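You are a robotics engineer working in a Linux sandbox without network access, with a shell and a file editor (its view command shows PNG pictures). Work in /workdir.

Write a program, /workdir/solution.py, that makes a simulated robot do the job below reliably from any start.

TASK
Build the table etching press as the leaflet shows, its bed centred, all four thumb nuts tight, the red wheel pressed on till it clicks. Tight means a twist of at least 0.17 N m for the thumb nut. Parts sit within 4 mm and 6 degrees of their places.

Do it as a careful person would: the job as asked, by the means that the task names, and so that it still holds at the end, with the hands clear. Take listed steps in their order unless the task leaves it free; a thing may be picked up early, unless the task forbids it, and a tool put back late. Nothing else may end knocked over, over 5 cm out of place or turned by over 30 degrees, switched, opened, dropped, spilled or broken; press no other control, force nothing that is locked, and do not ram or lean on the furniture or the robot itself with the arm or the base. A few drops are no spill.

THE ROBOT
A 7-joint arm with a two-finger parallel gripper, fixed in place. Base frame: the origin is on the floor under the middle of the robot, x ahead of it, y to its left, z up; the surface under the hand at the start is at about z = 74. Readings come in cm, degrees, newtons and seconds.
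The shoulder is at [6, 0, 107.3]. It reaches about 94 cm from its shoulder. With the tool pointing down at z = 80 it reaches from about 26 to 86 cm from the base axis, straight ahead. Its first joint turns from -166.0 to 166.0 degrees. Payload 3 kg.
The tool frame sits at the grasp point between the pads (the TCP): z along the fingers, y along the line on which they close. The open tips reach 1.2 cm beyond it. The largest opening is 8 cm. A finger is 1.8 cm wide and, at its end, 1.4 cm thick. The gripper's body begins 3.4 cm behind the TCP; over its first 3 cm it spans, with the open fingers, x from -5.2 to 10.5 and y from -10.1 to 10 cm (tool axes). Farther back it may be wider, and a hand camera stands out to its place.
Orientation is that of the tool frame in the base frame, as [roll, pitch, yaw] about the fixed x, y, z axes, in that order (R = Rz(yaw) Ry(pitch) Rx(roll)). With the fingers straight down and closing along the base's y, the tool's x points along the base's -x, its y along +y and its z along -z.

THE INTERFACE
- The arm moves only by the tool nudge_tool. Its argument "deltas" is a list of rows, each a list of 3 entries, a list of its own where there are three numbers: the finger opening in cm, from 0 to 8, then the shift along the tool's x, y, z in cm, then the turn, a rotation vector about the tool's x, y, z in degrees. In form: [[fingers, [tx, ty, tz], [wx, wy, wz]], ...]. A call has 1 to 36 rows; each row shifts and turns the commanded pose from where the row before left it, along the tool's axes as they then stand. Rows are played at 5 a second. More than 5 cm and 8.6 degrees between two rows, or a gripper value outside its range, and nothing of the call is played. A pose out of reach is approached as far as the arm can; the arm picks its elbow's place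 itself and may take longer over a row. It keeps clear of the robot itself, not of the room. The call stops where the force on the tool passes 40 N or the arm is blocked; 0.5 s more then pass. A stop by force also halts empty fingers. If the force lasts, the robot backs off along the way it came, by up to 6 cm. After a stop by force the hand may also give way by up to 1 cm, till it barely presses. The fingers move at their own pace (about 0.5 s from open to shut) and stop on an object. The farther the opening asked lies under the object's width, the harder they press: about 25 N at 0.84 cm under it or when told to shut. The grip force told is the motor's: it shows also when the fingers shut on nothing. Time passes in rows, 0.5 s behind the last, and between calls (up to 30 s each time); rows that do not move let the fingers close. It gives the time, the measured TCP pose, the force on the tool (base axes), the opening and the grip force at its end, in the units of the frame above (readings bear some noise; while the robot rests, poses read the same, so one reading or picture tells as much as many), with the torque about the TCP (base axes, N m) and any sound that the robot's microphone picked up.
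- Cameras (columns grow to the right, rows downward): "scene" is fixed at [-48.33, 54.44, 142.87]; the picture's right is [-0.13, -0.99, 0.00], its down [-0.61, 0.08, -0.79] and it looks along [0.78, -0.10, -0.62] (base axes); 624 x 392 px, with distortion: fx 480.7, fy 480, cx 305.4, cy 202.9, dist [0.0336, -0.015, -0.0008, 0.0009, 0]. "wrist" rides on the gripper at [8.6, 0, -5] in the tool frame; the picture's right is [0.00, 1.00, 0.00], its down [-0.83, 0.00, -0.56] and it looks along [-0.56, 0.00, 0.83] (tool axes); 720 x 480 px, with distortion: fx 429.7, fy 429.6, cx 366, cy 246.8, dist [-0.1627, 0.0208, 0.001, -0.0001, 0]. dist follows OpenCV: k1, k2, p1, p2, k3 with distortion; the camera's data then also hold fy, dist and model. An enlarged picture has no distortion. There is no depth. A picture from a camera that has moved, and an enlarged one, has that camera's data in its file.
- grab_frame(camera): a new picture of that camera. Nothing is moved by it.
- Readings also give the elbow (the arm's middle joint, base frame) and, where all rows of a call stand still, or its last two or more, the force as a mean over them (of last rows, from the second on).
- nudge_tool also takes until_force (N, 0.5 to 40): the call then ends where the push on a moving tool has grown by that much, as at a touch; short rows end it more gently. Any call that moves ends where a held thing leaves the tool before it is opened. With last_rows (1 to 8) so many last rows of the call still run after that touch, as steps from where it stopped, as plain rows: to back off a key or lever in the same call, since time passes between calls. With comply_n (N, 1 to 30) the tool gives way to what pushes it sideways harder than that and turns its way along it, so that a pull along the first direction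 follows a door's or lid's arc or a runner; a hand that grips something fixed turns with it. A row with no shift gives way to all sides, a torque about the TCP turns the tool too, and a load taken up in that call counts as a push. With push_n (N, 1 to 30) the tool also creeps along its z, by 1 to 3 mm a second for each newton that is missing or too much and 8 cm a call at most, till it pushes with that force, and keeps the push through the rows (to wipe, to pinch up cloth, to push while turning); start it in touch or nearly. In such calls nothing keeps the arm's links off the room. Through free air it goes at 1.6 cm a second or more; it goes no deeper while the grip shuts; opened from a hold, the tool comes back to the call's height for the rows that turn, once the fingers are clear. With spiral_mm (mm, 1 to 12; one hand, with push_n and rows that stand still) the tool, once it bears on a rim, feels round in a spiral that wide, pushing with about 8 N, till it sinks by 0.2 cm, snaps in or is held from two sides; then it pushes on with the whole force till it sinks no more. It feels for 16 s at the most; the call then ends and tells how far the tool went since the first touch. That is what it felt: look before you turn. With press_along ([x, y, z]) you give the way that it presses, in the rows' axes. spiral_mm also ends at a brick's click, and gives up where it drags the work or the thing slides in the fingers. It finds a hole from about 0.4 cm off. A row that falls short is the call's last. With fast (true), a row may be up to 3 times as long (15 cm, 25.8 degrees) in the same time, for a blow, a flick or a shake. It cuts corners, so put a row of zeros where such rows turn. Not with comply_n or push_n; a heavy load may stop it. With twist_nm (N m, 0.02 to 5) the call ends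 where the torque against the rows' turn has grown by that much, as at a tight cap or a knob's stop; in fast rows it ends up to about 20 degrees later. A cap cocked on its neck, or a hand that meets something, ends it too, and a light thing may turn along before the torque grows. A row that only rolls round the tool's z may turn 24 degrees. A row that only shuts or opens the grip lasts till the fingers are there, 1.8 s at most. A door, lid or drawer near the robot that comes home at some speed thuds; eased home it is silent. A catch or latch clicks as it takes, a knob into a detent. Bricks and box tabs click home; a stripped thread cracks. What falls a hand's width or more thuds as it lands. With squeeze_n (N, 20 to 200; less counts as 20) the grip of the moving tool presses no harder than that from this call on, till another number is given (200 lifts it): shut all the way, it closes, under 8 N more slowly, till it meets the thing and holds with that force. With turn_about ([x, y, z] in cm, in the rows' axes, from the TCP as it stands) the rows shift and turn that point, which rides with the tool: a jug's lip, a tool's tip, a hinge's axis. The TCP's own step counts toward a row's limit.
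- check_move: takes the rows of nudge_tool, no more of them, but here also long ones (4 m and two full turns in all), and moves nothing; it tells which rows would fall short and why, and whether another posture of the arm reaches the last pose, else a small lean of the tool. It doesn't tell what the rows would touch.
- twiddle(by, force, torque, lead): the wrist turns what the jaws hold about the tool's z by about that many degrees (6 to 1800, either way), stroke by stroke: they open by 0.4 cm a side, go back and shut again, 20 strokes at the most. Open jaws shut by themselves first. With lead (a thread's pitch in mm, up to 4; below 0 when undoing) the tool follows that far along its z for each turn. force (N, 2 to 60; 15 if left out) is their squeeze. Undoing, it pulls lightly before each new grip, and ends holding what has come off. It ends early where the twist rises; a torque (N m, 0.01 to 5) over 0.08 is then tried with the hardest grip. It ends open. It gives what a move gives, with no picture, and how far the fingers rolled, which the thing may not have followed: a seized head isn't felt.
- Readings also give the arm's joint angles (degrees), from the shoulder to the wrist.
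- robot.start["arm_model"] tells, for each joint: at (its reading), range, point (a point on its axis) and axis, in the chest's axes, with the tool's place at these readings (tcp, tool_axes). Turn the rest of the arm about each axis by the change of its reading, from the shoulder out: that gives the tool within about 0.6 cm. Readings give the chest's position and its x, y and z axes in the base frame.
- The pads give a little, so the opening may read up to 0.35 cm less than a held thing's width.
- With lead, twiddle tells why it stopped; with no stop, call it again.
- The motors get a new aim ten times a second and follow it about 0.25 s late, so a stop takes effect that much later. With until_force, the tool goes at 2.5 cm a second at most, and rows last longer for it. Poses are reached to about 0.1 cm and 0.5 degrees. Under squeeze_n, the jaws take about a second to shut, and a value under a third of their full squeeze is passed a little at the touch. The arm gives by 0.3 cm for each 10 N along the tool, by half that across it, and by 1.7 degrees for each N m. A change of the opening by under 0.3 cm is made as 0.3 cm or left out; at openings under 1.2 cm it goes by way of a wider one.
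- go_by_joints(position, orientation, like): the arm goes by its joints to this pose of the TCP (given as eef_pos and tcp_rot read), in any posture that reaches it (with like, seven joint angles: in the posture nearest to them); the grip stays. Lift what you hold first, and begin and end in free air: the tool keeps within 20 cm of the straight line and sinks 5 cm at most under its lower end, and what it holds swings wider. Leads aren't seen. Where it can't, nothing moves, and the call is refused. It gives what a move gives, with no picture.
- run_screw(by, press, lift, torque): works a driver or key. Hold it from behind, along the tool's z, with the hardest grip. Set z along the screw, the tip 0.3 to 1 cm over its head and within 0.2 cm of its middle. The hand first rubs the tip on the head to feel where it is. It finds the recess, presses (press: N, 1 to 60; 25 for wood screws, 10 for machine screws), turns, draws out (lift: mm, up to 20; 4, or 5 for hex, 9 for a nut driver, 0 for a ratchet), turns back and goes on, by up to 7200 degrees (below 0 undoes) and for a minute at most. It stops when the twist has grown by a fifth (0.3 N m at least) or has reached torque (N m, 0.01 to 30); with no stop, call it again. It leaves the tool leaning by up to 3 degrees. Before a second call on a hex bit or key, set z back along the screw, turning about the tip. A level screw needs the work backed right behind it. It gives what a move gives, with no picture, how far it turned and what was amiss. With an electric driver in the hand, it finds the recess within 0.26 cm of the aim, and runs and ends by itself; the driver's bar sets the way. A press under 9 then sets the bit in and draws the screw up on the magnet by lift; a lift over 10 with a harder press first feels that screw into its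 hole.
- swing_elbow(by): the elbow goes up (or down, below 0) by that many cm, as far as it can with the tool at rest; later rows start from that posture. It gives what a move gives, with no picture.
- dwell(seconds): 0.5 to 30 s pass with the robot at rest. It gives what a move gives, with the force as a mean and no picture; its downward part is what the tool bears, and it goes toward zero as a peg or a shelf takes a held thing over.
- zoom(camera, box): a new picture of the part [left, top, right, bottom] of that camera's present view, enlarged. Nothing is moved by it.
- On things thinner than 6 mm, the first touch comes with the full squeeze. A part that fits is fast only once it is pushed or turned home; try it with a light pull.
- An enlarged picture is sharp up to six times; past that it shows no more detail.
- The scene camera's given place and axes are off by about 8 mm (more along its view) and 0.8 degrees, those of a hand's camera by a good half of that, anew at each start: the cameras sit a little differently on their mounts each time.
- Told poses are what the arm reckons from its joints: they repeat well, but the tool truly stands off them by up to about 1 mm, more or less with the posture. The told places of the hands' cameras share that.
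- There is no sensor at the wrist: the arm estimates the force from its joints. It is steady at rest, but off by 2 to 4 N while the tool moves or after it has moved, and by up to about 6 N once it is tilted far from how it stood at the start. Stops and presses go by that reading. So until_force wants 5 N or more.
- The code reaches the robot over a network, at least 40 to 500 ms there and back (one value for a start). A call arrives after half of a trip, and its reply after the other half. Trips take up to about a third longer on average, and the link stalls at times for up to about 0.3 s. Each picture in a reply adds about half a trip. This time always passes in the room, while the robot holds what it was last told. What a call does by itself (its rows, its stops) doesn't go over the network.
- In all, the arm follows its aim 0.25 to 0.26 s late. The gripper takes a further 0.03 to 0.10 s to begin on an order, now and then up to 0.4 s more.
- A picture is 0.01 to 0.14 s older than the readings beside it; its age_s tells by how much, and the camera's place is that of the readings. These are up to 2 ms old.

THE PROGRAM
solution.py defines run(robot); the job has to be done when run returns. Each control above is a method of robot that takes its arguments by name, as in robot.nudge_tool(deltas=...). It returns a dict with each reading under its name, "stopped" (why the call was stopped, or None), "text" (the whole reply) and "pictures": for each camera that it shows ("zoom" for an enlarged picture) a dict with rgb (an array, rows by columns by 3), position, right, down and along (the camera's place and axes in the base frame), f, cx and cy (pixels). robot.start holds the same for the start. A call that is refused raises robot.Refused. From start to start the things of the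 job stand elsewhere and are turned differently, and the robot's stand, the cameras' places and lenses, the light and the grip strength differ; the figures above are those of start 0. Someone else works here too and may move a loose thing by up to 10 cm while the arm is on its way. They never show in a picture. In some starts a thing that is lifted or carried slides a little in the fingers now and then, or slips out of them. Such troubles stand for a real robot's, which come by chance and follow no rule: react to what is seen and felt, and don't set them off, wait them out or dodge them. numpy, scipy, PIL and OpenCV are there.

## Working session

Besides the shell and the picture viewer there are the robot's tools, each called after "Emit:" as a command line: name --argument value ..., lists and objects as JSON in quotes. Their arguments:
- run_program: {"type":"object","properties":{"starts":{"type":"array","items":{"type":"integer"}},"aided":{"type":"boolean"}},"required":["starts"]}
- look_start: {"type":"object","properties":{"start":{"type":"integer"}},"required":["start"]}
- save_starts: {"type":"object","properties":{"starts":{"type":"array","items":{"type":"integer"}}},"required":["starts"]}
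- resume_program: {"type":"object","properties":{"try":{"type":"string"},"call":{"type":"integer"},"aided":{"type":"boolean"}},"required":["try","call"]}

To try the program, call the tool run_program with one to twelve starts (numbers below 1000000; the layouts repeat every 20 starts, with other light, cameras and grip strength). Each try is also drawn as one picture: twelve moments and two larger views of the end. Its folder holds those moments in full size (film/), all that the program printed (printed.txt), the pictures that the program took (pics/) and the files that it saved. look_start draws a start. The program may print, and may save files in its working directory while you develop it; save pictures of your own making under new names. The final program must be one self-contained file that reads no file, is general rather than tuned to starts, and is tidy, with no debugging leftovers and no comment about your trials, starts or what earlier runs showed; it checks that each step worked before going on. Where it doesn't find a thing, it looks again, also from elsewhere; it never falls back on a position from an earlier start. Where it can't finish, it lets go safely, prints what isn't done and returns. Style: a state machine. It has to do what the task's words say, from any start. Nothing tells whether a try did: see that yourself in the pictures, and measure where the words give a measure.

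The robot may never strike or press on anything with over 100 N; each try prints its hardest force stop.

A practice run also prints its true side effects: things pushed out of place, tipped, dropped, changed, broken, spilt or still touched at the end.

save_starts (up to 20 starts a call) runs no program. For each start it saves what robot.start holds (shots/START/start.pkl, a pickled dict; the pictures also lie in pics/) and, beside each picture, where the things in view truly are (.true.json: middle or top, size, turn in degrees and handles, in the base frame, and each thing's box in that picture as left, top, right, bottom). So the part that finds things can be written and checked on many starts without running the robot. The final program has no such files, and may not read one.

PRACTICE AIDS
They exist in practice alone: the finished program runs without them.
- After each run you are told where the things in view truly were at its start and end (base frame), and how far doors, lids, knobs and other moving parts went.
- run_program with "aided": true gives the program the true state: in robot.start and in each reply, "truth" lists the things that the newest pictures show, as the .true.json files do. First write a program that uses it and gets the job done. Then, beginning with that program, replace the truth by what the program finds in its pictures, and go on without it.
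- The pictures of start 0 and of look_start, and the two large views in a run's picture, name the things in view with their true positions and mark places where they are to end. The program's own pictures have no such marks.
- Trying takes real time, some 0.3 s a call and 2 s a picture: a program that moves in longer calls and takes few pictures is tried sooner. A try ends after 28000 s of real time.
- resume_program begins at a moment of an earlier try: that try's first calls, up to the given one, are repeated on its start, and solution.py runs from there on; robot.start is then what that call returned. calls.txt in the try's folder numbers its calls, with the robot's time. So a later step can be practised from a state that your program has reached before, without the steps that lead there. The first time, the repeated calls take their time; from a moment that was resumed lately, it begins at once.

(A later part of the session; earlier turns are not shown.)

```bash
cd /workdir && python3 -c "
import json,pickle,numpy as np
for s in range(20):
    t=json.load(open(f'shots/{s}/pics/000_scene.true.json'))['things']
    d=pickle.load(open(f'shots/{s}/start.pkl','rb'))
    w=[x for x in t if x['name']=='dark drive roller'][0]
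    fr=[x for x in t if x['name']=='table press frame']
    if fr: c=np.array(fr[0]['centre'][:2]); yaw=fr[0]['yaw']
    else: c=np.array([46.3,50.6]); yaw=-45
    a=np.radians(yaw); R=np.array([[np.cos(a),np.sin(a)],[-np.sin(a),np.cos(a)]])
    print('--',s,c,yaw,len(t), 'nofr' if not fr else '')
    o=''
    for x in sorted(t,key=lambda x:x['name']):
        n=x['name']
        if 'frame' in n: continue
        if s>0 and any(k in n for k in ['yoke','roller','wheel','board']): continue
        p=R@(np.array(x['centre'][:2])-c)
        o+=f\" {n.split()[0][:3]}({p[0]:.1f},{p[1]:.1f},{x['centre'][2]}|y{(x['yaw']-yaw+180)%360-180:.0f} t{x['tilt']} r{np.hypot(x['centre'][0]-6,x['centre'][1]):.0f})\"
    print(o)
"
```

```text
-- 0 [35.7 54.1] -45.0 16 
 bla(-26.5,-5.0,76.2|y90 t0 r70) bla(-16.5,-5.0,76.2|y90 t0 r64) bri(-21.5,1.6,76.5|y-89 t90 r72) bro(-36.3,-10.5,75.0|y120 t0 r72) bro(-33.3,1.2,75.5|y71 t20 r79) dar(-20.4,8.0,76.5|y-90 t90 r77) nyl(-31.5,-18.5,75.2|y-138 t0 r64) nyl(-23.1,12.7,75.8|y-137 t20 r82) pre(27.8,6.0,76.7|y179 t6 r66) red(11.2,-12.4,77.5|y90 t90 r47) tab(-0.0,-2.0,75.0|y0 t0 r60) thu(40.3,-14.0,74.7|y2 t0 r51) thu(36.5,-4.4,74.7|y-165 t0 r58) thu(34.5,-11.5,74.7|y37 t0 r51) thu(23.5,-16.9,74.7|y29 t0 r43)
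-- 1 [42.8 40. ] -45.0 16 
 bro(-28.5,-11.5,75.9|y0 t0 r53) bro(-23.0,-11.5,75.9|y0 t0 r50) nyl(-17.5,-16.3,75.8|y-33 t20 r43) nyl(-6.2,-17.1,75.8|y26 t20 r38) pre(18.6,6.0,77.0|y13 t9 r62) thu(38.8,-15.1,74.7|y69 t0 r54) thu(35.7,-8.3,74.7|y13 t0 r57) thu(28.9,-4.5,75.6|y153 t0 r57) thu(29.2,6.6,75.6|y0 t0 r67)
-- 2 [46.3 43.5] -45.0 16 
 bro(-34.9,-10.0,75.0|y-82 t0 r62) bro(-36.3,-4.9,75.0|y-9 t0 r67) nyl(-23.7,-18.0,75.2|y110 t0 r49) nyl(-9.0,12.1,75.8|y179 t20 r72) pre(20.5,-2.0,77.1|y0 t0 r60) thu(33.0,-17.7,74.7|y-55 t0 r52) thu(30.3,0.5,75.6|y146 t0 r66) thu(33.6,-9.3,74.7|y-45 t0 r59) thu(33.2,8.6,74.9|y-84 t14 r75)
-- 3 [73.5 13. ] -90.0 16 
 bro(-36.2,-8.5,75.0|y134 t0 r77) bro(-33.7,0.1,75.4|y-26 t28 r82) nyl(-16.9,-13.7,76.1|y56 t0 r62) nyl(1.1,-17.0,75.8|y24 t16 r52) pre(20.5,-2.0,77.1|y0 t0 r66) thu(20.7,-15.3,75.6|y60 t0 r53) thu(29.5,-11.4,75.6|y-42 t0 r58) thu(30.7,-0.5,75.6|y-74 t0 r69) thu(29.2,6.6,75.6|y0 t0 r76)
-- 4 [46.3 50.6] -45 14 nofr
 bro(-28.5,-11.5,75.9|y0 t0 r64) bro(-36.2,-7.8,75.0|y-28 t0 r71) nyl(-30.8,-16.6,75.8|y-135 t20 r61) nyl(-12.4,-20.3,75.2|y-106 t180 r48) pre(20.6,-2.1,77.1|y0 t0 r64) thu(19.0,-18.2,74.7|y85 t0 r48) thu(31.6,-7.3,75.6|y96 t0 r62) thu(30.1,-2.8,75.6|y-80 t0 r66) thu(25.5,-18.4,74.7|y85 t0 r49)
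-- 5 [46.3 50.6] -45.0 16 
 bro(-36.2,-2.4,75.0|y3 t0 r76) bro(-28.4,-9.1,75.9|y-17 t0 r66) nyl(-18.8,-18.7,75.2|y-55 t0 r53) nyl(-5.2,11.0,76.1|y33 t0 r76) pre(20.6,-2.1,77.1|y0 t0 r64) thu(18.3,-17.6,74.7|y-64 t0 r48) thu(36.3,-1.6,74.7|y90 t0 r69) thu(29.1,-7.1,75.6|y-154 t0 r61) thu(36.7,-18.0,74.7|y-100 t0 r55)
-- 6 [32.2 43.5] -45.0 16 
 bro(-36.0,-9.0,75.0|y35 t0 r63) bro(-23.0,-11.5,75.9|y0 t0 r52) nyl(-28.0,-18.2,75.0|y-158 t90 r51) nyl(-4.0,14.7,75.2|y-32 t0 r66) pre(20.5,-2.0,77.1|y0 t0 r48) thu(20.0,-18.2,74.7|y118 t0 r32) thu(35.0,-8.8,74.7|y-6 t0 r46) thu(31.7,-1.0,75.6|y-86 t0 r52) thu(27.9,-16.4,74.9|y-109 t17 r36)
-- 7 [42.8 32.9] -45.0 16 
 bro(-36.3,1.4,75.0|y-82 t0 r61) bro(-35.7,-7.1,75.0|y111 t0 r53) nyl(-36.2,-13.3,75.2|y15 t0 r49) nyl(4.0,-16.8,75.8|y171 t20 r33) pre(20.5,-2.0,77.1|y0 t0 r53) tab(-7.2,23.1,87.3|y0 t0 r72) thu(16.4,-17.8,74.7|y0 t0 r37) thu(32.9,-4.6,74.9|y179 t16 r57) thu(33.3,-10.1,75.2|y-91 t90 r53) thu(33.0,5.4,75.0|y-28 t44 r65)
-- 8 [63.5  3. ] -90.0 16 
 bro(-35.6,-1.2,75.0|y-148 t0 r68) bro(-34.0,-11.4,75.0|y-29 t0 r59) nyl(-20.2,-13.4,76.1|y121 t0 r50) nyl(12.1,-0.0,76.1|y-49 t0 r58) pre(20.5,-2.0,77.1|y0 t0 r58) thu(21.6,-14.9,75.6|y165 t0 r46) thu(33.1,-8.8,74.9|y-131 t13 r57) thu(36.3,-3.6,74.7|y7 t0 r63) thu(33.6,7.6,74.7|y-94 t0 r72)
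-- 9 [46.3 43.5] -45.0 16 
 bro(-28.5,-11.5,75.9|y0 t0 r57) bro(-23.5,-8.8,75.9|y72 t0 r57) nyl(-40.2,-6.2,75.2|y-127 t0 r68) nyl(-11.7,-16.2,75.8|y-60 t20 r45) pre(20.5,-2.0,77.1|y0 t0 r60) thu(17.5,-16.9,75.2|y172 t90 r45) thu(33.9,-10.7,74.7|y65 t0 r58) thu(35.8,-3.4,74.7|y-140 t0 r65) thu(28.9,-15.3,75.6|y118 t0 r51)
-- 10 [39.2 50.6] -45.0 16 
 bro(-28.4,-11.5,75.9|y0 t0 r63) bro(-33.8,-9.3,75.4|y150 t28 r68) nyl(-25.2,-19.0,75.2|y-40 t0 r55) nyl(-8.2,-17.5,75.0|y130 t90 r46) pre(21.0,1.2,77.1|y0 t0 r61) thu(28.3,-18.5,74.7|y65 t0 r44) thu(29.0,-7.5,75.6|y-121 t0 r54) thu(29.3,0.4,75.6|y0 t0 r62) thu(38.9,-10.0,74.7|y-174 t0 r56)
-- 11 [42.8 40. ] -45.0 16 
 bro(-35.6,0.6,75.0|y34 t0 r67) bro(-33.5,-8.6,75.0|y-10 t0 r58) nyl(-17.0,-16.8,75.8|y-165 t20 r42) nyl(-9.1,-17.0,75.7|y1 t19 r39) pre(22.2,3.1,77.1|y-10 t0 r61) thu(29.3,-16.5,74.9|y91 t15 r47) thu(33.8,-6.5,74.7|y-76 t0 r57) thu(31.9,1.1,75.6|y159 t0 r63) thu(39.0,-2.6,74.7|y23 t0 r63)
-- 12 [46.3 50.6] -45 14 nofr
 bro(-40.9,-10.9,75.0|y98 t0 r72) bro(-27.9,-11.5,75.9|y0 t0 r63) nyl(-19.6,-18.3,75.2|y176 t0 r53) nyl(-17.5,-11.5,76.1|y0 t0 r58) pre(15.6,-2.0,77.1|y0 t0 r63) thu(28.1,5.4,74.9|y117 t15 r73) thu(24.3,-5.9,75.6|y0 t0 r61) thu(24.4,-1.3,75.6|y147 t0 r65) thu(15.4,-16.8,75.2|y-4 t90 r48)
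-- 13 [35.7 47. ] -45.0 16 
 bro(-33.9,-4.0,75.0|y153 t0 r68) bro(-23.1,-11.5,75.9|y0 t0 r55) nyl(-18.1,-14.4,76.1|y118 t0 r50) nyl(-1.4,-16.7,75.8|y-153 t20 r40) pre(21.2,7.1,76.9|y-167 t8 r62) thu(15.6,-15.0,75.6|y-107 t0 r39) thu(36.3,-9.5,74.7|y129 t0 r51) thu(34.0,-4.9,74.7|y116 t0 r54) thu(20.9,-15.1,75.6|y-7 t0 r40)
-- 14 [42.8 47. ] -45.0 16 
 bro(-28.2,-8.8,75.9|y86 t0 r62) bro(-36.3,-5.2,75.0|y-178 t0 r69) nyl(-22.6,-16.5,75.8|y54 t20 r52) nyl(-3.7,-16.2,75.8|y121 t20 r44) pre(19.6,-5.7,77.1|y0 t0 r55) thu(16.8,10.0,75.6|y-125 t0 r70) thu(33.6,-7.1,74.7|y42 t0 r58) thu(31.3,-1.6,75.6|y-33 t0 r63) thu(30.9,7.4,75.6|y168 t0 r71)
-- 15 [39.2 50.6] -45.0 16 
 bro(-34.4,-0.6,75.0|y-41 t0 r75) bro(-25.1,-10.8,75.9|y116 t0 r61) nyl(-40.8,-18.2,75.2|y-144 t0 r67) nyl(-11.3,-10.5,76.1|y167 t0 r54) pre(20.6,-2.1,77.1|y0 t0 r58) thu(36.8,-17.0,74.7|y62 t0 r49) thu(35.4,-3.3,74.7|y45 t0 r61) thu(30.3,1.6,75.6|y154 t0 r63) thu(36.8,-11.7,74.7|y58 t0 r53)
-- 16 [46.3 50.6] -45 14 nofr
 bro(-21.5,-10.7,75.9|y121 t0 r61) bro(-31.0,-10.5,75.0|y-59 t0 r66) nyl(-21.3,-16.8,75.8|y-39 t20 r55) nyl(3.0,-18.0,75.0|y-54 t90 r46) pre(25.5,-2.1,77.1|y0 t0 r65) thu(38.9,-16.1,74.7|y-27 t0 r58) thu(41.3,-2.7,74.7|y58 t0 r70) thu(34.2,0.4,75.6|y0 t0 r70) thu(27.2,-18.5,74.7|y107 t0 r50)
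-- 17 [35.7 47. ] -45.0 16 
 bro(-36.3,0.4,75.0|y54 t0 r73) bro(-29.8,-10.0,75.9|y65 t0 r61) nyl(-23.5,-18.9,75.2|y132 t0 r50) nyl(-12.5,-11.5,76.1|y0 t0 r49) pre(20.5,-2.0,77.1|y0 t0 r53) thu(36.3,-14.7,74.7|y-91 t0 r46) thu(28.4,-9.2,75.6|y79 t0 r48) thu(29.1,0.4,75.6|y0 t0 r57) thu(39.1,-1.2,74.7|y-99 t0 r59)
-- 18 [49.9 47. ] -45.0 16 
 bro(-28.5,-11.5,75.9|y0 t0 r61) bro(-22.6,-9.3,75.9|y44 t0 r60) nyl(-34.9,-15.3,75.0|y20 t90 r61) nyl(-12.5,-11.5,76.1|y0 t0 r55) pre(15.6,2.4,76.9|y1 t8 r68) thu(37.5,-12.7,74.7|y112 t0 r62) thu(34.9,-7.0,74.7|y71 t0 r66) thu(27.6,-6.3,75.6|y133 t0 r63) thu(39.5,-2.3,74.7|y107 t0 r72)
-- 19 [46.3 36.4] -45.0 16 
 bro(-36.0,-1.6,75.0|y164 t0 r62) bro(-33.2,-10.4,75.6|y65 t18 r53) nyl(-41.2,-11.2,75.2|y-117 t0 r58) nyl(-10.7,-16.5,75.8|y151 t20 r39) pre(20.5,-2.0,77.1|y0 t0 r57) thu(26.6,-18.4,74.7|y41 t0 r46) thu(33.9,-7.4,74.7|y-139 t0 r60) thu(34.7,-2.1,74.7|y-7 t0 r64) thu(36.2,-12.6,74.7|y138 t0 r57)
```

View /workdir/my/scene0.jpg

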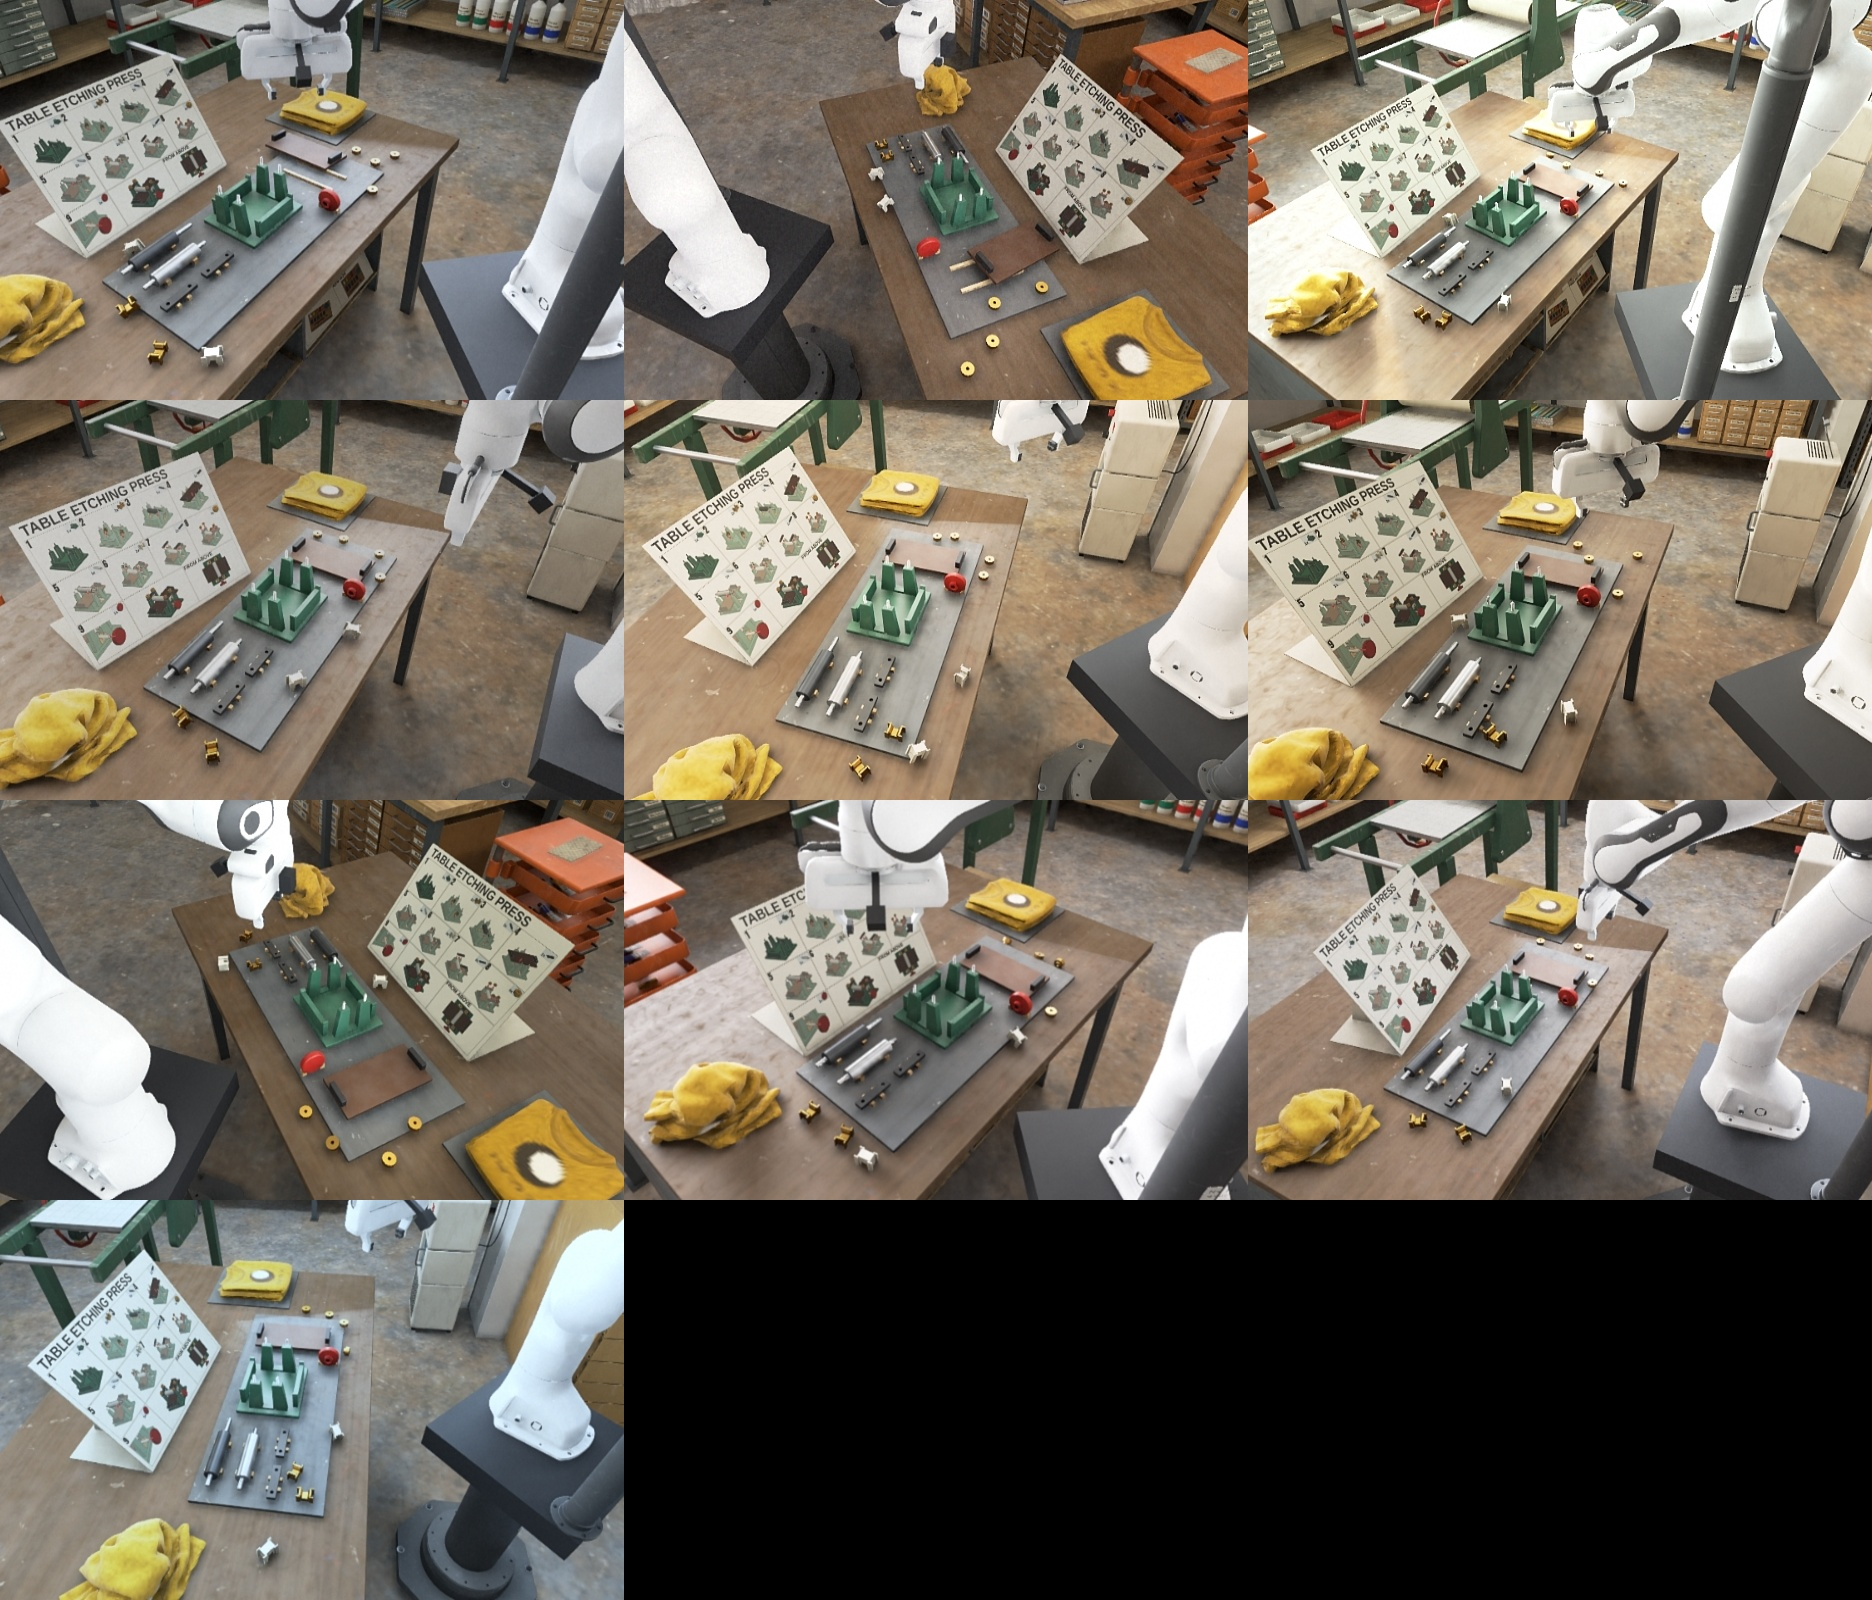

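View /workdir/my/scene10.jpg

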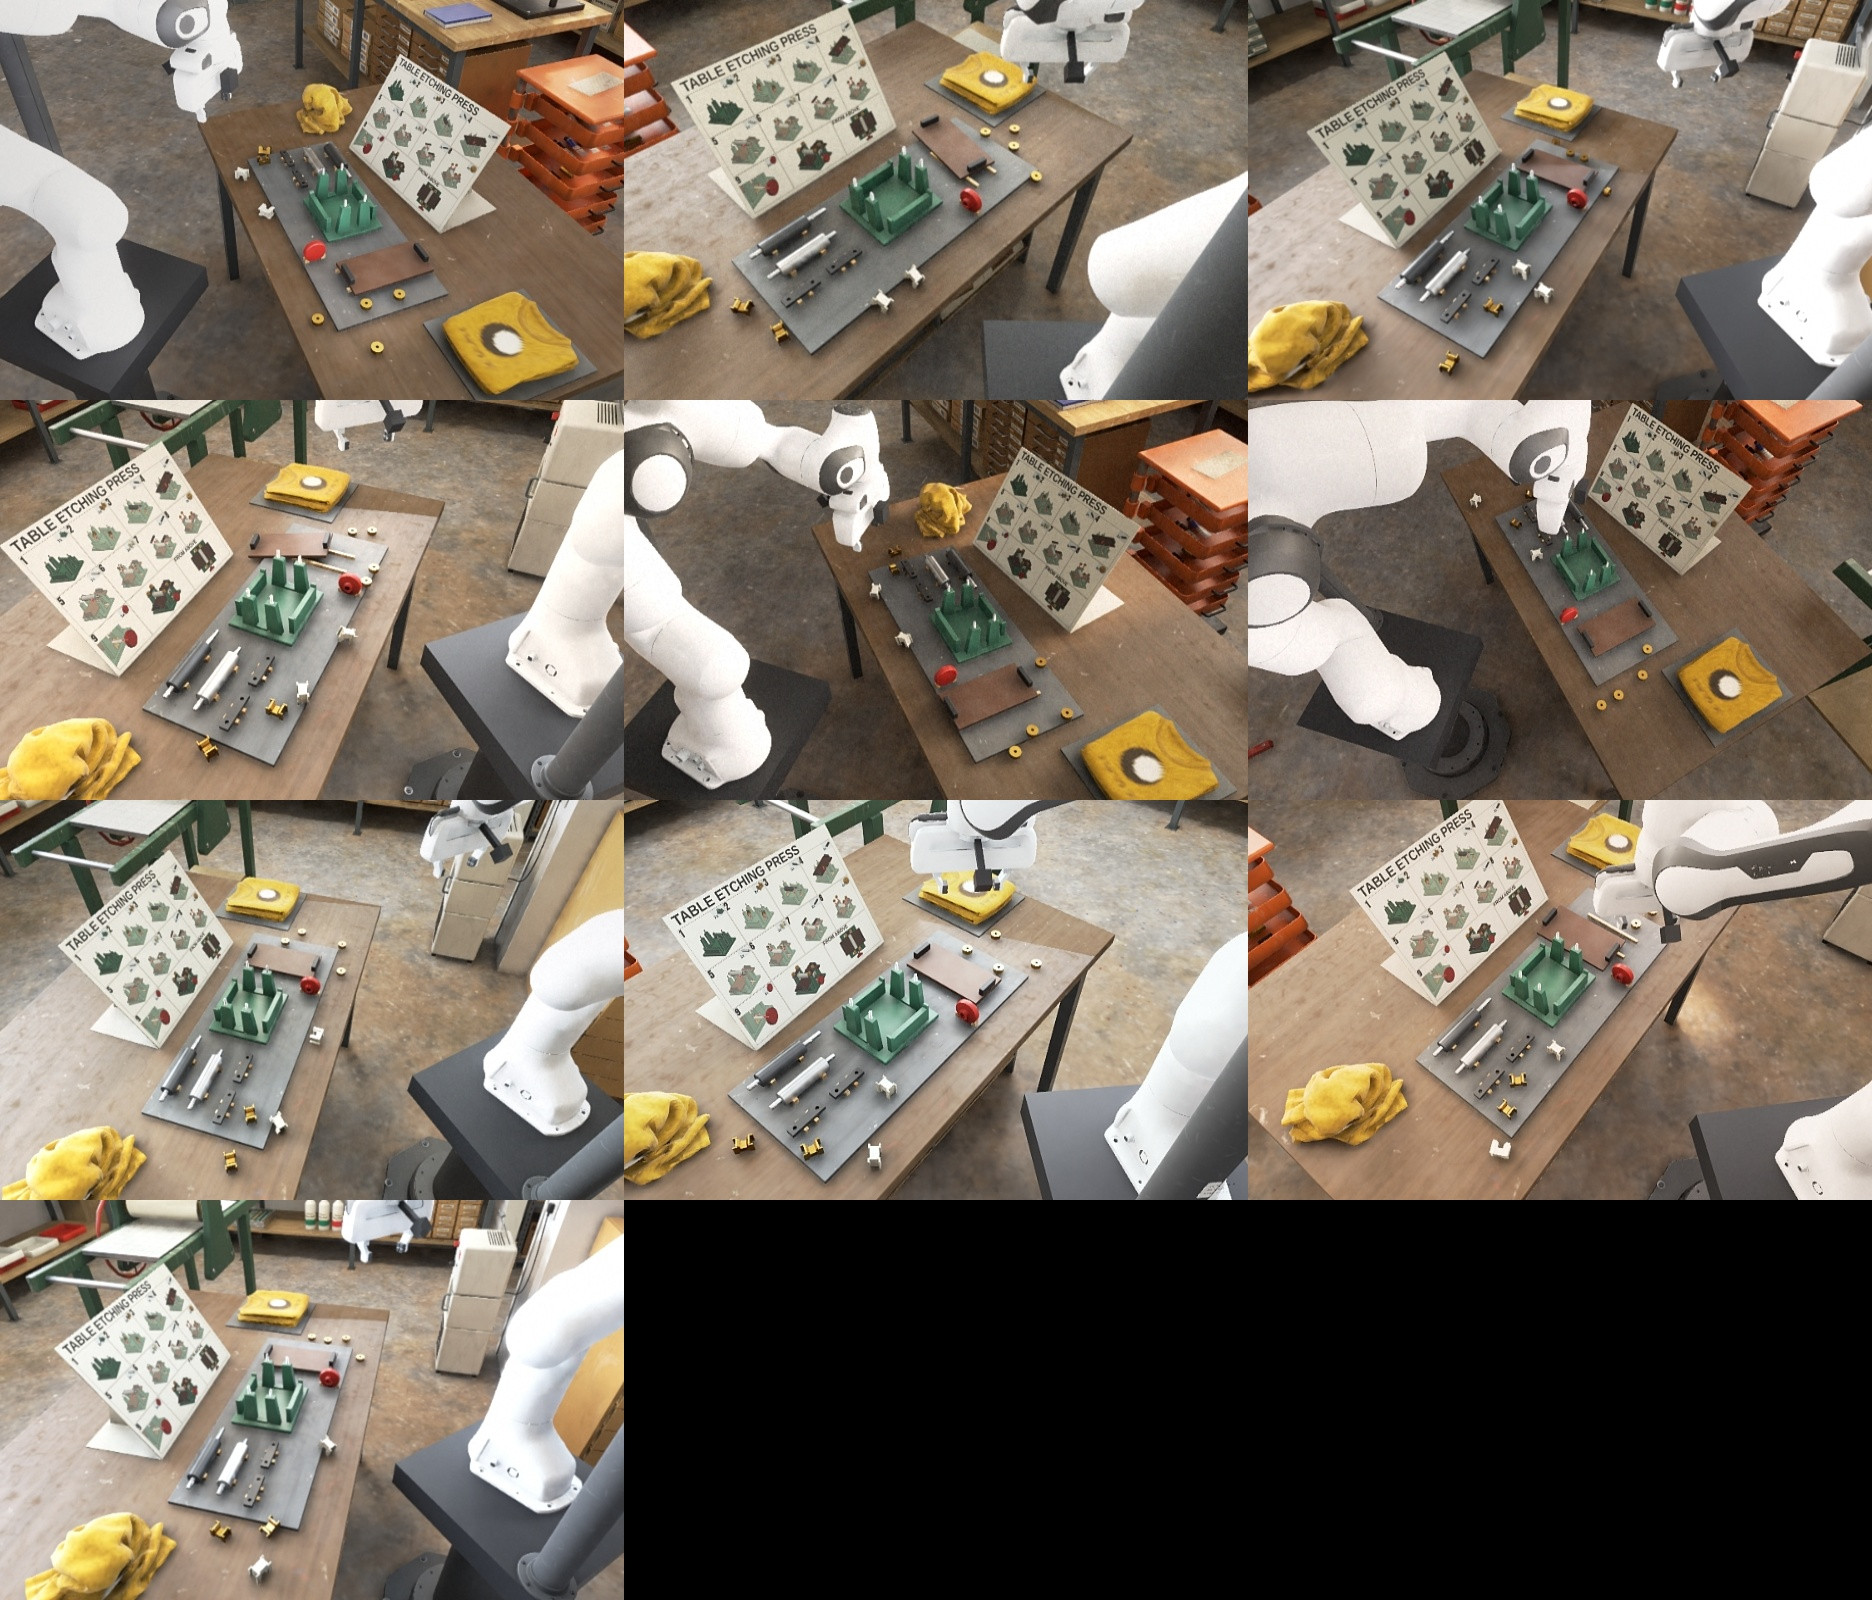

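```bash
mkdir -p /workdir/dev && cd /workdir && cat > dev/xlib.py <<'EOF'
import numpy as np, cv2, pickle, json, time
from scipy.spatial.transform import Rotation as Rot

def unit(v):
    v=np.asarray(v,float); return v/np.linalg.norm(v)
def Rz(a): return Rot.from_euler('z',a,degrees=True).as_matrix()
def Rx(a): return Rot.from_euler('x',a,degrees=True).as_matrix()
def Ry(a): return Rot.from_euler('y',a,degrees=True).as_matrix()
DOWN=np.diag([-1.,1,-1])
CAMP=np.array([8.6,0,-5.]); CAMA=unit([-0.562,0,0.8272])
class X:
    def __init__(s,robot):
        s.r=robot; s.take(robot.start); s.open=s.last['opening']; s.n=0; s.log=[]
    def take(s,r):
        if 'eef_pos' in r:
            s.last=r; s.p=np.array(r['eef_pos'],float); s.R=Rot.from_euler('xyz',r['tcp_rot'],degrees=True).as_matrix()
        return r
    def rows(s,p0,R0,p1,R1,op,step=4.5,ang=8):
        rv=Rot.from_matrix(R0.T@R1).as_rotvec(degrees=True)
        n=max(1,int(np.ceil(max(np.linalg.norm(p1-p0)/step,np.linalg.norm(rv)/ang))))
        out=[];R=R0
        for i in range(n):
            out.append([float(op),(R.T@(p1-p0)/n).tolist(),(rv/n).tolist()]); R=R@Rot.from_rotvec(rv/n,degrees=True).as_matrix()
        return out
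    def go(s,p,R=None,op=None,step=4.5,ang=8,**k):
        if R is None: R=s.R
        if op is not None: s.open=op
        rows=s.rows(s.p,s.R,np.array(p,float),R,s.open,step,ang)
        for i in range(0,len(rows),36):
            r=s.take(s.r.nudge_tool(deltas=rows[i:i+36],**k))
            if r['stopped']: print('STOP',r['stopped']); break
        print('go',np.round(p,2),'err',np.round(s.p-p,2),np.round(Rot.from_matrix(s.R@R.T).as_rotvec(degrees=True),1),'F',r['ft_force'],'q',r['joint angles'],'t',r['time_s'],list(r.get('pictures',{})))
        return r
    def view(s,target,R,d):
        p=np.array(target)-R@(CAMP+CAMA*d)
        return s.go(p,R)
    def shot(s,name,box=None,cam='wrist'):
        r=s.r.zoom(camera=cam,box=[int(b) for b in box]) if box is not None else s.r.grab_frame(camera=cam)
        pic=dict(list(r['pictures'].values())[0]); pic['truth']=r.get('truth'); pic['p']=s.p; pic['R']=s.R
        pickle.dump(pic,open(name+'.pkl','wb'))
        cv2.imwrite(name+'.png',pic['rgb'][...,::-1])
        return r
EOF
cat > dev/x1.py <<'EOF'
def run(robot):
    x=X(robot)
    import os; print(os.getcwd(), os.path.exists('/workdir/dev'))
    F=Rz(-45); o=np.array([42.8,40.0,0])
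    W=lambda a,b,c:o+F@np.array([a,b,c])
    # leaflet
    R=Rz(45)@Ry(-20)@DOWN
    r=x.view(W(-7.2,20,87),R,38); print(r['text'])
    r=x.shot('leaf'); print(r['text'], r.keys())
    for i,b in enumerate([(130,70,370,230),(350,70,590,230),(130,190,370,350),(350,190,590,350)]):
        r=x.shot(f'leaf{i}',b)
    print(r['text'],{k:(v if k!='rgb' else v.shape) for k,v in r['pictures']['zoom'].items()})
    R=Rz(45)@Ry(34.2)@DOWN
    x.view(W(0,0,80),R,32); x.shot('frame_top'); x.shot('frame_topz',(190,90,540,400))
    R=Rz(45)@Ry(-25)@DOWN
    x.view(W(0,0,80),R,32); x.shot('frame_frontz',(190,90,540,400))
    R=Rz(135)@Ry(-25)@DOWN
    x.go(x.p+[0,0,8]);x.view(W(0,0,80),R,34); x.shot('frame_rightz',(190,90,540,400))
    x.go(x.p+[0,0,8])
    R=Rz(45)@Ry(34.2)@DOWN
    x.view(W(-21,-2,76),R,32); x.shot('left_top'); x.shot('left_topz',(150,40,580,450))
    x.view(W(20,-2,76),R,34); x.shot('right_top');x.shot('right_topz',(150,20,580,450))
EOF
cat dev/xlib.py dev/x1.py > solution.py
```

```text
(no output)
```

Emit:
run_program --starts '[1]' --aided true

```text
start 1: the program crashed; ended at 0 s after 1 calls; force stops 0; side effects: none; picture: runs/002_start1/film.png
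truly, at the start (base frame, cm): bronze lower bearing middle [14.5, 52.0, 75.9], turned -45.0 degrees; nylon upper bearing middle [18.9, 40.9, 75.8], turned -78.0 degrees; black yoke middle [20.5, 55.2, 76.2], turned 45.0 degrees; bronze lower bearing middle [18.4, 48.1, 75.9], turned -45.0 degrees; nylon upper bearing middle [26.3, 32.3, 75.8], turned -19.0 degrees; black yoke middle [27.6, 48.1, 76.2], turned 45.0 degrees; dark drive roller middle [34.0, 60.0, 76.5], turned -135.0 degrees; bright top roller middle [28.6, 56.2, 76.5], turned -134.0 degrees; press bed middle [60.2, 31.1, 77.0], turned -32.0 degrees; thumb nut middle [59.6, 1.9, 74.7], turned 24.0 degrees; thumb nut middle [62.2, 8.9, 74.7], turned -32.0 degrees; thumb nut middle [60.1, 16.4, 75.6], turned 108.0 degrees; thumb nut middle [68.1, 24.0, 75.6], turned -45.0 degrees; red hand wheel middle [41.9, 23.3, 77.5], turned 45.0 degrees; table press frame middle [42.8, 40.0, 80.4], turned -45.0 degrees; table press board middle [41.4, 38.5, 75.0], turned -45.0 degrees
truly, at the end (base frame, cm): bronze lower bearing middle [14.5, 52.0, 75.9], turned -45.0 degrees; nylon upper bearing middle [18.9, 40.9, 75.8], turned -78.0 degrees; black yoke middle [20.5, 55.2, 76.2], turned 45.0 degrees; bronze lower bearing middle [18.4, 48.1, 75.9], turned -45.0 degrees; nylon upper bearing middle [26.3, 32.3, 75.8], turned -19.0 degrees; black yoke middle [27.6, 48.1, 76.2], turned 45.0 degrees; dark drive roller middle [34.0, 60.0, 76.5], turned -135.0 degrees; bright top roller middle [28.6, 56.2, 76.5], turned -134.0 degrees; press bed middle [60.2, 31.1, 77.0], turned -32.0 degrees; thumb nut middle [59.6, 1.9, 74.7], turned 24.0 degrees; thumb nut middle [62.2, 8.9, 74.7], turned -32.0 degrees; thumb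 nut middle [60.1, 16.4, 75.6], turned 108.0 degrees; thumb nut middle [68.1, 24.0, 75.6], turned -45.0 degrees; red hand wheel middle [41.9, 23.3, 77.5], turned 45.0 degrees; table press frame middle [42.8, 40.0, 80.4], turned -45.0 degrees; table press board middle [41.4, 38.5, 75.0], turned -45.0 degrees
/workdir/runs/002_start1 True
Traceback (most recent call last):
  File "solution.py", line 50, in run
    r=x.view(W(-7.2,20,87),R,38); print(r['text'])
  File "solution.py", line 36, in view
    return s.go(p,R)
           ~~~~^^^^^
  File "solution.py", line 30, in go
    r=s.take(s.r.nudge_tool(deltas=rows[i:i+36],**k))
             ~~~~~~~~~~~~~~^^^^^^^^^^^^^^^^^^^^^^^^^
Refused: 8.01 is not a number from 0 to 8
```

```bash
cd /workdir && sed -i "s/s.open=s.last\['opening'\]/s.open=min(8,s.last['opening'])/" dev/xlib.py && cat dev/xlib.py dev/x1.py > solution.py
```

```text
(no output)
```

Emit:
run_program --starts '[1]' --aided true

```text
start 1: the program ran to its end; ended at 23 s after 21 calls; force stops 0; side effects: none; picture: runs/003_start1/film.png
truly, at the start (base frame, cm): bronze lower bearing middle [14.5, 52.0, 75.9], turned -45.0 degrees; nylon upper bearing middle [18.9, 40.9, 75.8], turned -78.0 degrees; black yoke middle [20.5, 55.2, 76.2], turned 45.0 degrees; bronze lower bearing middle [18.4, 48.1, 75.9], turned -45.0 degrees; nylon upper bearing middle [26.3, 32.3, 75.8], turned -19.0 degrees; black yoke middle [27.6, 48.1, 76.2], turned 45.0 degrees; dark drive roller middle [34.0, 60.0, 76.5], turned -135.0 degrees; bright top roller middle [28.6, 56.2, 76.5], turned -134.0 degrees; press bed middle [60.2, 31.1, 77.0], turned -32.0 degrees; thumb nut middle [59.6, 1.9, 74.7], turned 24.0 degrees; thumb nut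 middle [62.2, 8.9, 74.7], turned -32.0 degrees; thumb nut middle [60.1, 16.4, 75.6], turned 108.0 degrees; thumb nut middle [68.1, 24.0, 75.6], turned -45.0 degrees; red hand wheel middle [41.9, 23.3, 77.5], turned 45.0 degrees; table press frame middle [42.8, 40.0, 80.4], turned -45.0 degrees; table press board middle [41.4, 38.5, 75.0], turned -45.0 degrees
truly, at the end (base frame, cm): nylon upper bearing middle [18.9, 40.9, 75.8], turned -78.0 degrees; black yoke middle [20.5, 55.2, 76.2], turned 45.0 degrees; bronze lower bearing middle [18.4, 48.1, 75.9], turned -45.0 degrees; nylon upper bearing middle [26.3, 32.3, 75.8], turned -19.0 degrees; black yoke middle [27.6, 48.1, 76.2], turned 45.0 degrees; dark drive roller middle [34.0, 60.0, 76.5], turned -135.0 degrees; bright top roller middle [28.6, 56.2, 76.5], turned -134.0 degrees; press bed middle [60.2, 31.1, 77.0], turned -32.0 degrees; thumb nut middle [59.6, 1.9, 74.7], turned 24.0 degrees; thumb nut middle [62.2, 8.9, 74.7], turned -32.0 degrees; thumb nut middle [60.1, 16.4, 75.6], turned 108.0 degrees; thumb nut middle [68.1, 24.0, 75.6], turned -45.0 degrees; red hand wheel middle [41.9, 23.3, 77.5], turned 45.0 degrees; table press frame middle [42.8, 40.0, 80.4], turned -45.0 degrees; table press board middle [41.4, 38.5, 75.0], turned -45.0 degrees; table etching press leaflet middle [66.6, 56.3, 87.3], turned -46.0 degrees
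/workdir/runs/003_start1 True
go [ 36.98  44.37 107.48] err [ 0.01 -0.08  0.  ] [ 0.1 -0.1  0.2] F [-1.2, -0.8, -1.3] q [58.3, -9.6, -2.7, 135.5, -7.0, 34.6, 15.4] t 2.1 []
time_s: 2.1
eef_pos: [36.99, 44.29, 107.48]
tcp_rot: [180.0, 20.1, -134.8]
ft_force: [-1.2, -0.8, -1.3]
ft_torque: [-0.06, -0.08, -0.15]
opening: 8.01
grip_force: 0.0
joint angles: [58.3, -9.6, -2.7, 135.5, -7.0, 34.6, 15.4]
elbow: [7.79, 2.2, 139.79]
joints allow a turn about the tool's z of: [100.0, -230.0]
chest position: [0.01, -0.0, 107.32]
chest axes: [[1.0, 0.0, 0.0], [0.0, 1.0, 0.0], [0.0, 0.0, 1.0]]
taken dict_keys(['stopped', 'text', 'taken', 'truth', 'pictures'])
2.84 times; it has an f, cx and cy of its own {'position': array([ 30.04,  37.42, 109.17]), 'right': array([-0.7068,  0.7074,  0.0026]), 'down': array([0.4144, 0.4111, 0.8119]), 'along': array([ 0.5733,  0.575 , -0.5838]), 'f': 1219.5, 'cx': 45.6, 'cy': 170.9, 'age_s': 0.13, 'rgb': (482, 720, 3)}
go [ 45.85  43.05 103.03] err [-0.01 -0.06  0.06] [ 0.1 -0.  -0.1] F [-0.6, -1.4, 1.5] q [51.3, 32.5, -6.3, 76.1, 3.6, 105.6, -0.1] t 6.1 []
go [30.37 27.57 95.49] err [-0.04  0.02  0.06] [-0.2  0.1 -0.2] F [-0.3, -0.2, -0.1] q [60.0, -26.8, -22.3, 172.7, -43.7, 10.2, 34.7] t 9.9 []
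go [ 30.33  27.59 103.55] err [-0.03  0.    0.03] [0.1 0.1 0. ] F [-1.9, -0.5, -1.4] q [68.0, -44.3, -24.5, 169.0, -35.0, 31.4, 28.2] t 11.5 []
go [56.44 26.36 96.52] err [ 0.09  0.03 -0.11] [-0.  -0.1  0.3] F [-2.5, -1.8, 0.6] q [133.6, -54.5, -99.9, 112.1, -32.2, 66.7, -88.6] t 14.7 []
go [ 56.53  26.39 104.41] err [-0.08 -0.01  0.09] [-0.1 -0.2 -0.3] F [-0.3, -0.5, 0.1] q [130.8, -50.9, -92.3, 108.1, -27.4, 74.4, -87.7] t 16.3 []
go [29.58 56.48 99.03] err [ 11.35 -12.72   2.33] [27.6 -0.1 34. ] F [-1.4, -1.9, 1.8] q [163.5, -59.9, -90.0, 103.4, -48.2, 92.7, 1.3] t 19.2 []
go [ 58.57  27.49 101.03] err [-2.28  1.87  0.11] [3.4 0.  4.2] F [-0.2, -2.0, 0.2] q [163.8, -70.1, -90.5, 78.5, -59.6, 123.6, 16.4] t 21.9 []
```

```bash
cd /workdir && ls runs/003_start1 && cat runs/003_start1/calls.txt | cut -c1-200 | head -5 && cat > dev/mont.py <<'EOF'
import sys,cv2,numpy as np
# mont.py out cols width files...
out,cols,w=sys.argv[1],int(sys.argv[2]),int(sys.argv[3])
ims=[]
for f in sys.argv[4:]:
    im=cv2.imread(f); h=w*2//3
    s=min(w/im.shape[1],h/im.shape[0]); im=cv2.resize(im,None,fx=s,fy=s,interpolation=cv2.INTER_AREA if s<1 else cv2.INTER_CUBIC)
    c=np.zeros((h,w,3),np.uint8); im=im[:h,:w]; c[:im.shape[0],:im.shape[1]]=im
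    cv2.putText(c,f.split('/')[-1][:-4],(3,14),0,0.45,(0,255,255),1); ims.append(c)
while len(ims)%cols: ims.append(ims[0]*0)
cv2.imwrite(out,np.vstack([np.hstack(ims[i:i+cols]) for i in range(0,len(ims),cols)]))
EOF
python3 dev/mont.py my/a.jpg 2 720 runs/003_start1/leaf[0-3].png
```

```text
calls.txt
film
film.png
frame_frontz.pkl
frame_frontz.png
frame_rightz.pkl
frame_rightz.png
frame_top.pkl
frame_top.png
frame_topz.pkl
frame_topz.png
leaf.pkl
leaf.png
leaf0.pkl
leaf0.png
leaf1.pkl
leaf1.png
leaf2.pkl
leaf2.png
leaf3.pkl
leaf3.png
left_top.pkl
left_top.png
left_topz.pkl
left_topz.png
pics
printed.txt
right_top.pkl
right_top.png
right_topz.pkl
right_topz.png
solution.py
1 2.1 s nudge_tool
2 2.3 s grab_frame
3 2.7 s zoom
4 3.1 s zoom
5 3.5 s zoom
```

View /workdir/runs/003_start1/leaf.png

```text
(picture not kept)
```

View /workdir/my/a.jpg

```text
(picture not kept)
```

```bash
cd /workdir && python3 dev/mont.py my/a.jpg 2 720 runs/003_start1/{frame_topz,frame_frontz,frame_rightz,right_top}.png
```

```text
(no output)
```

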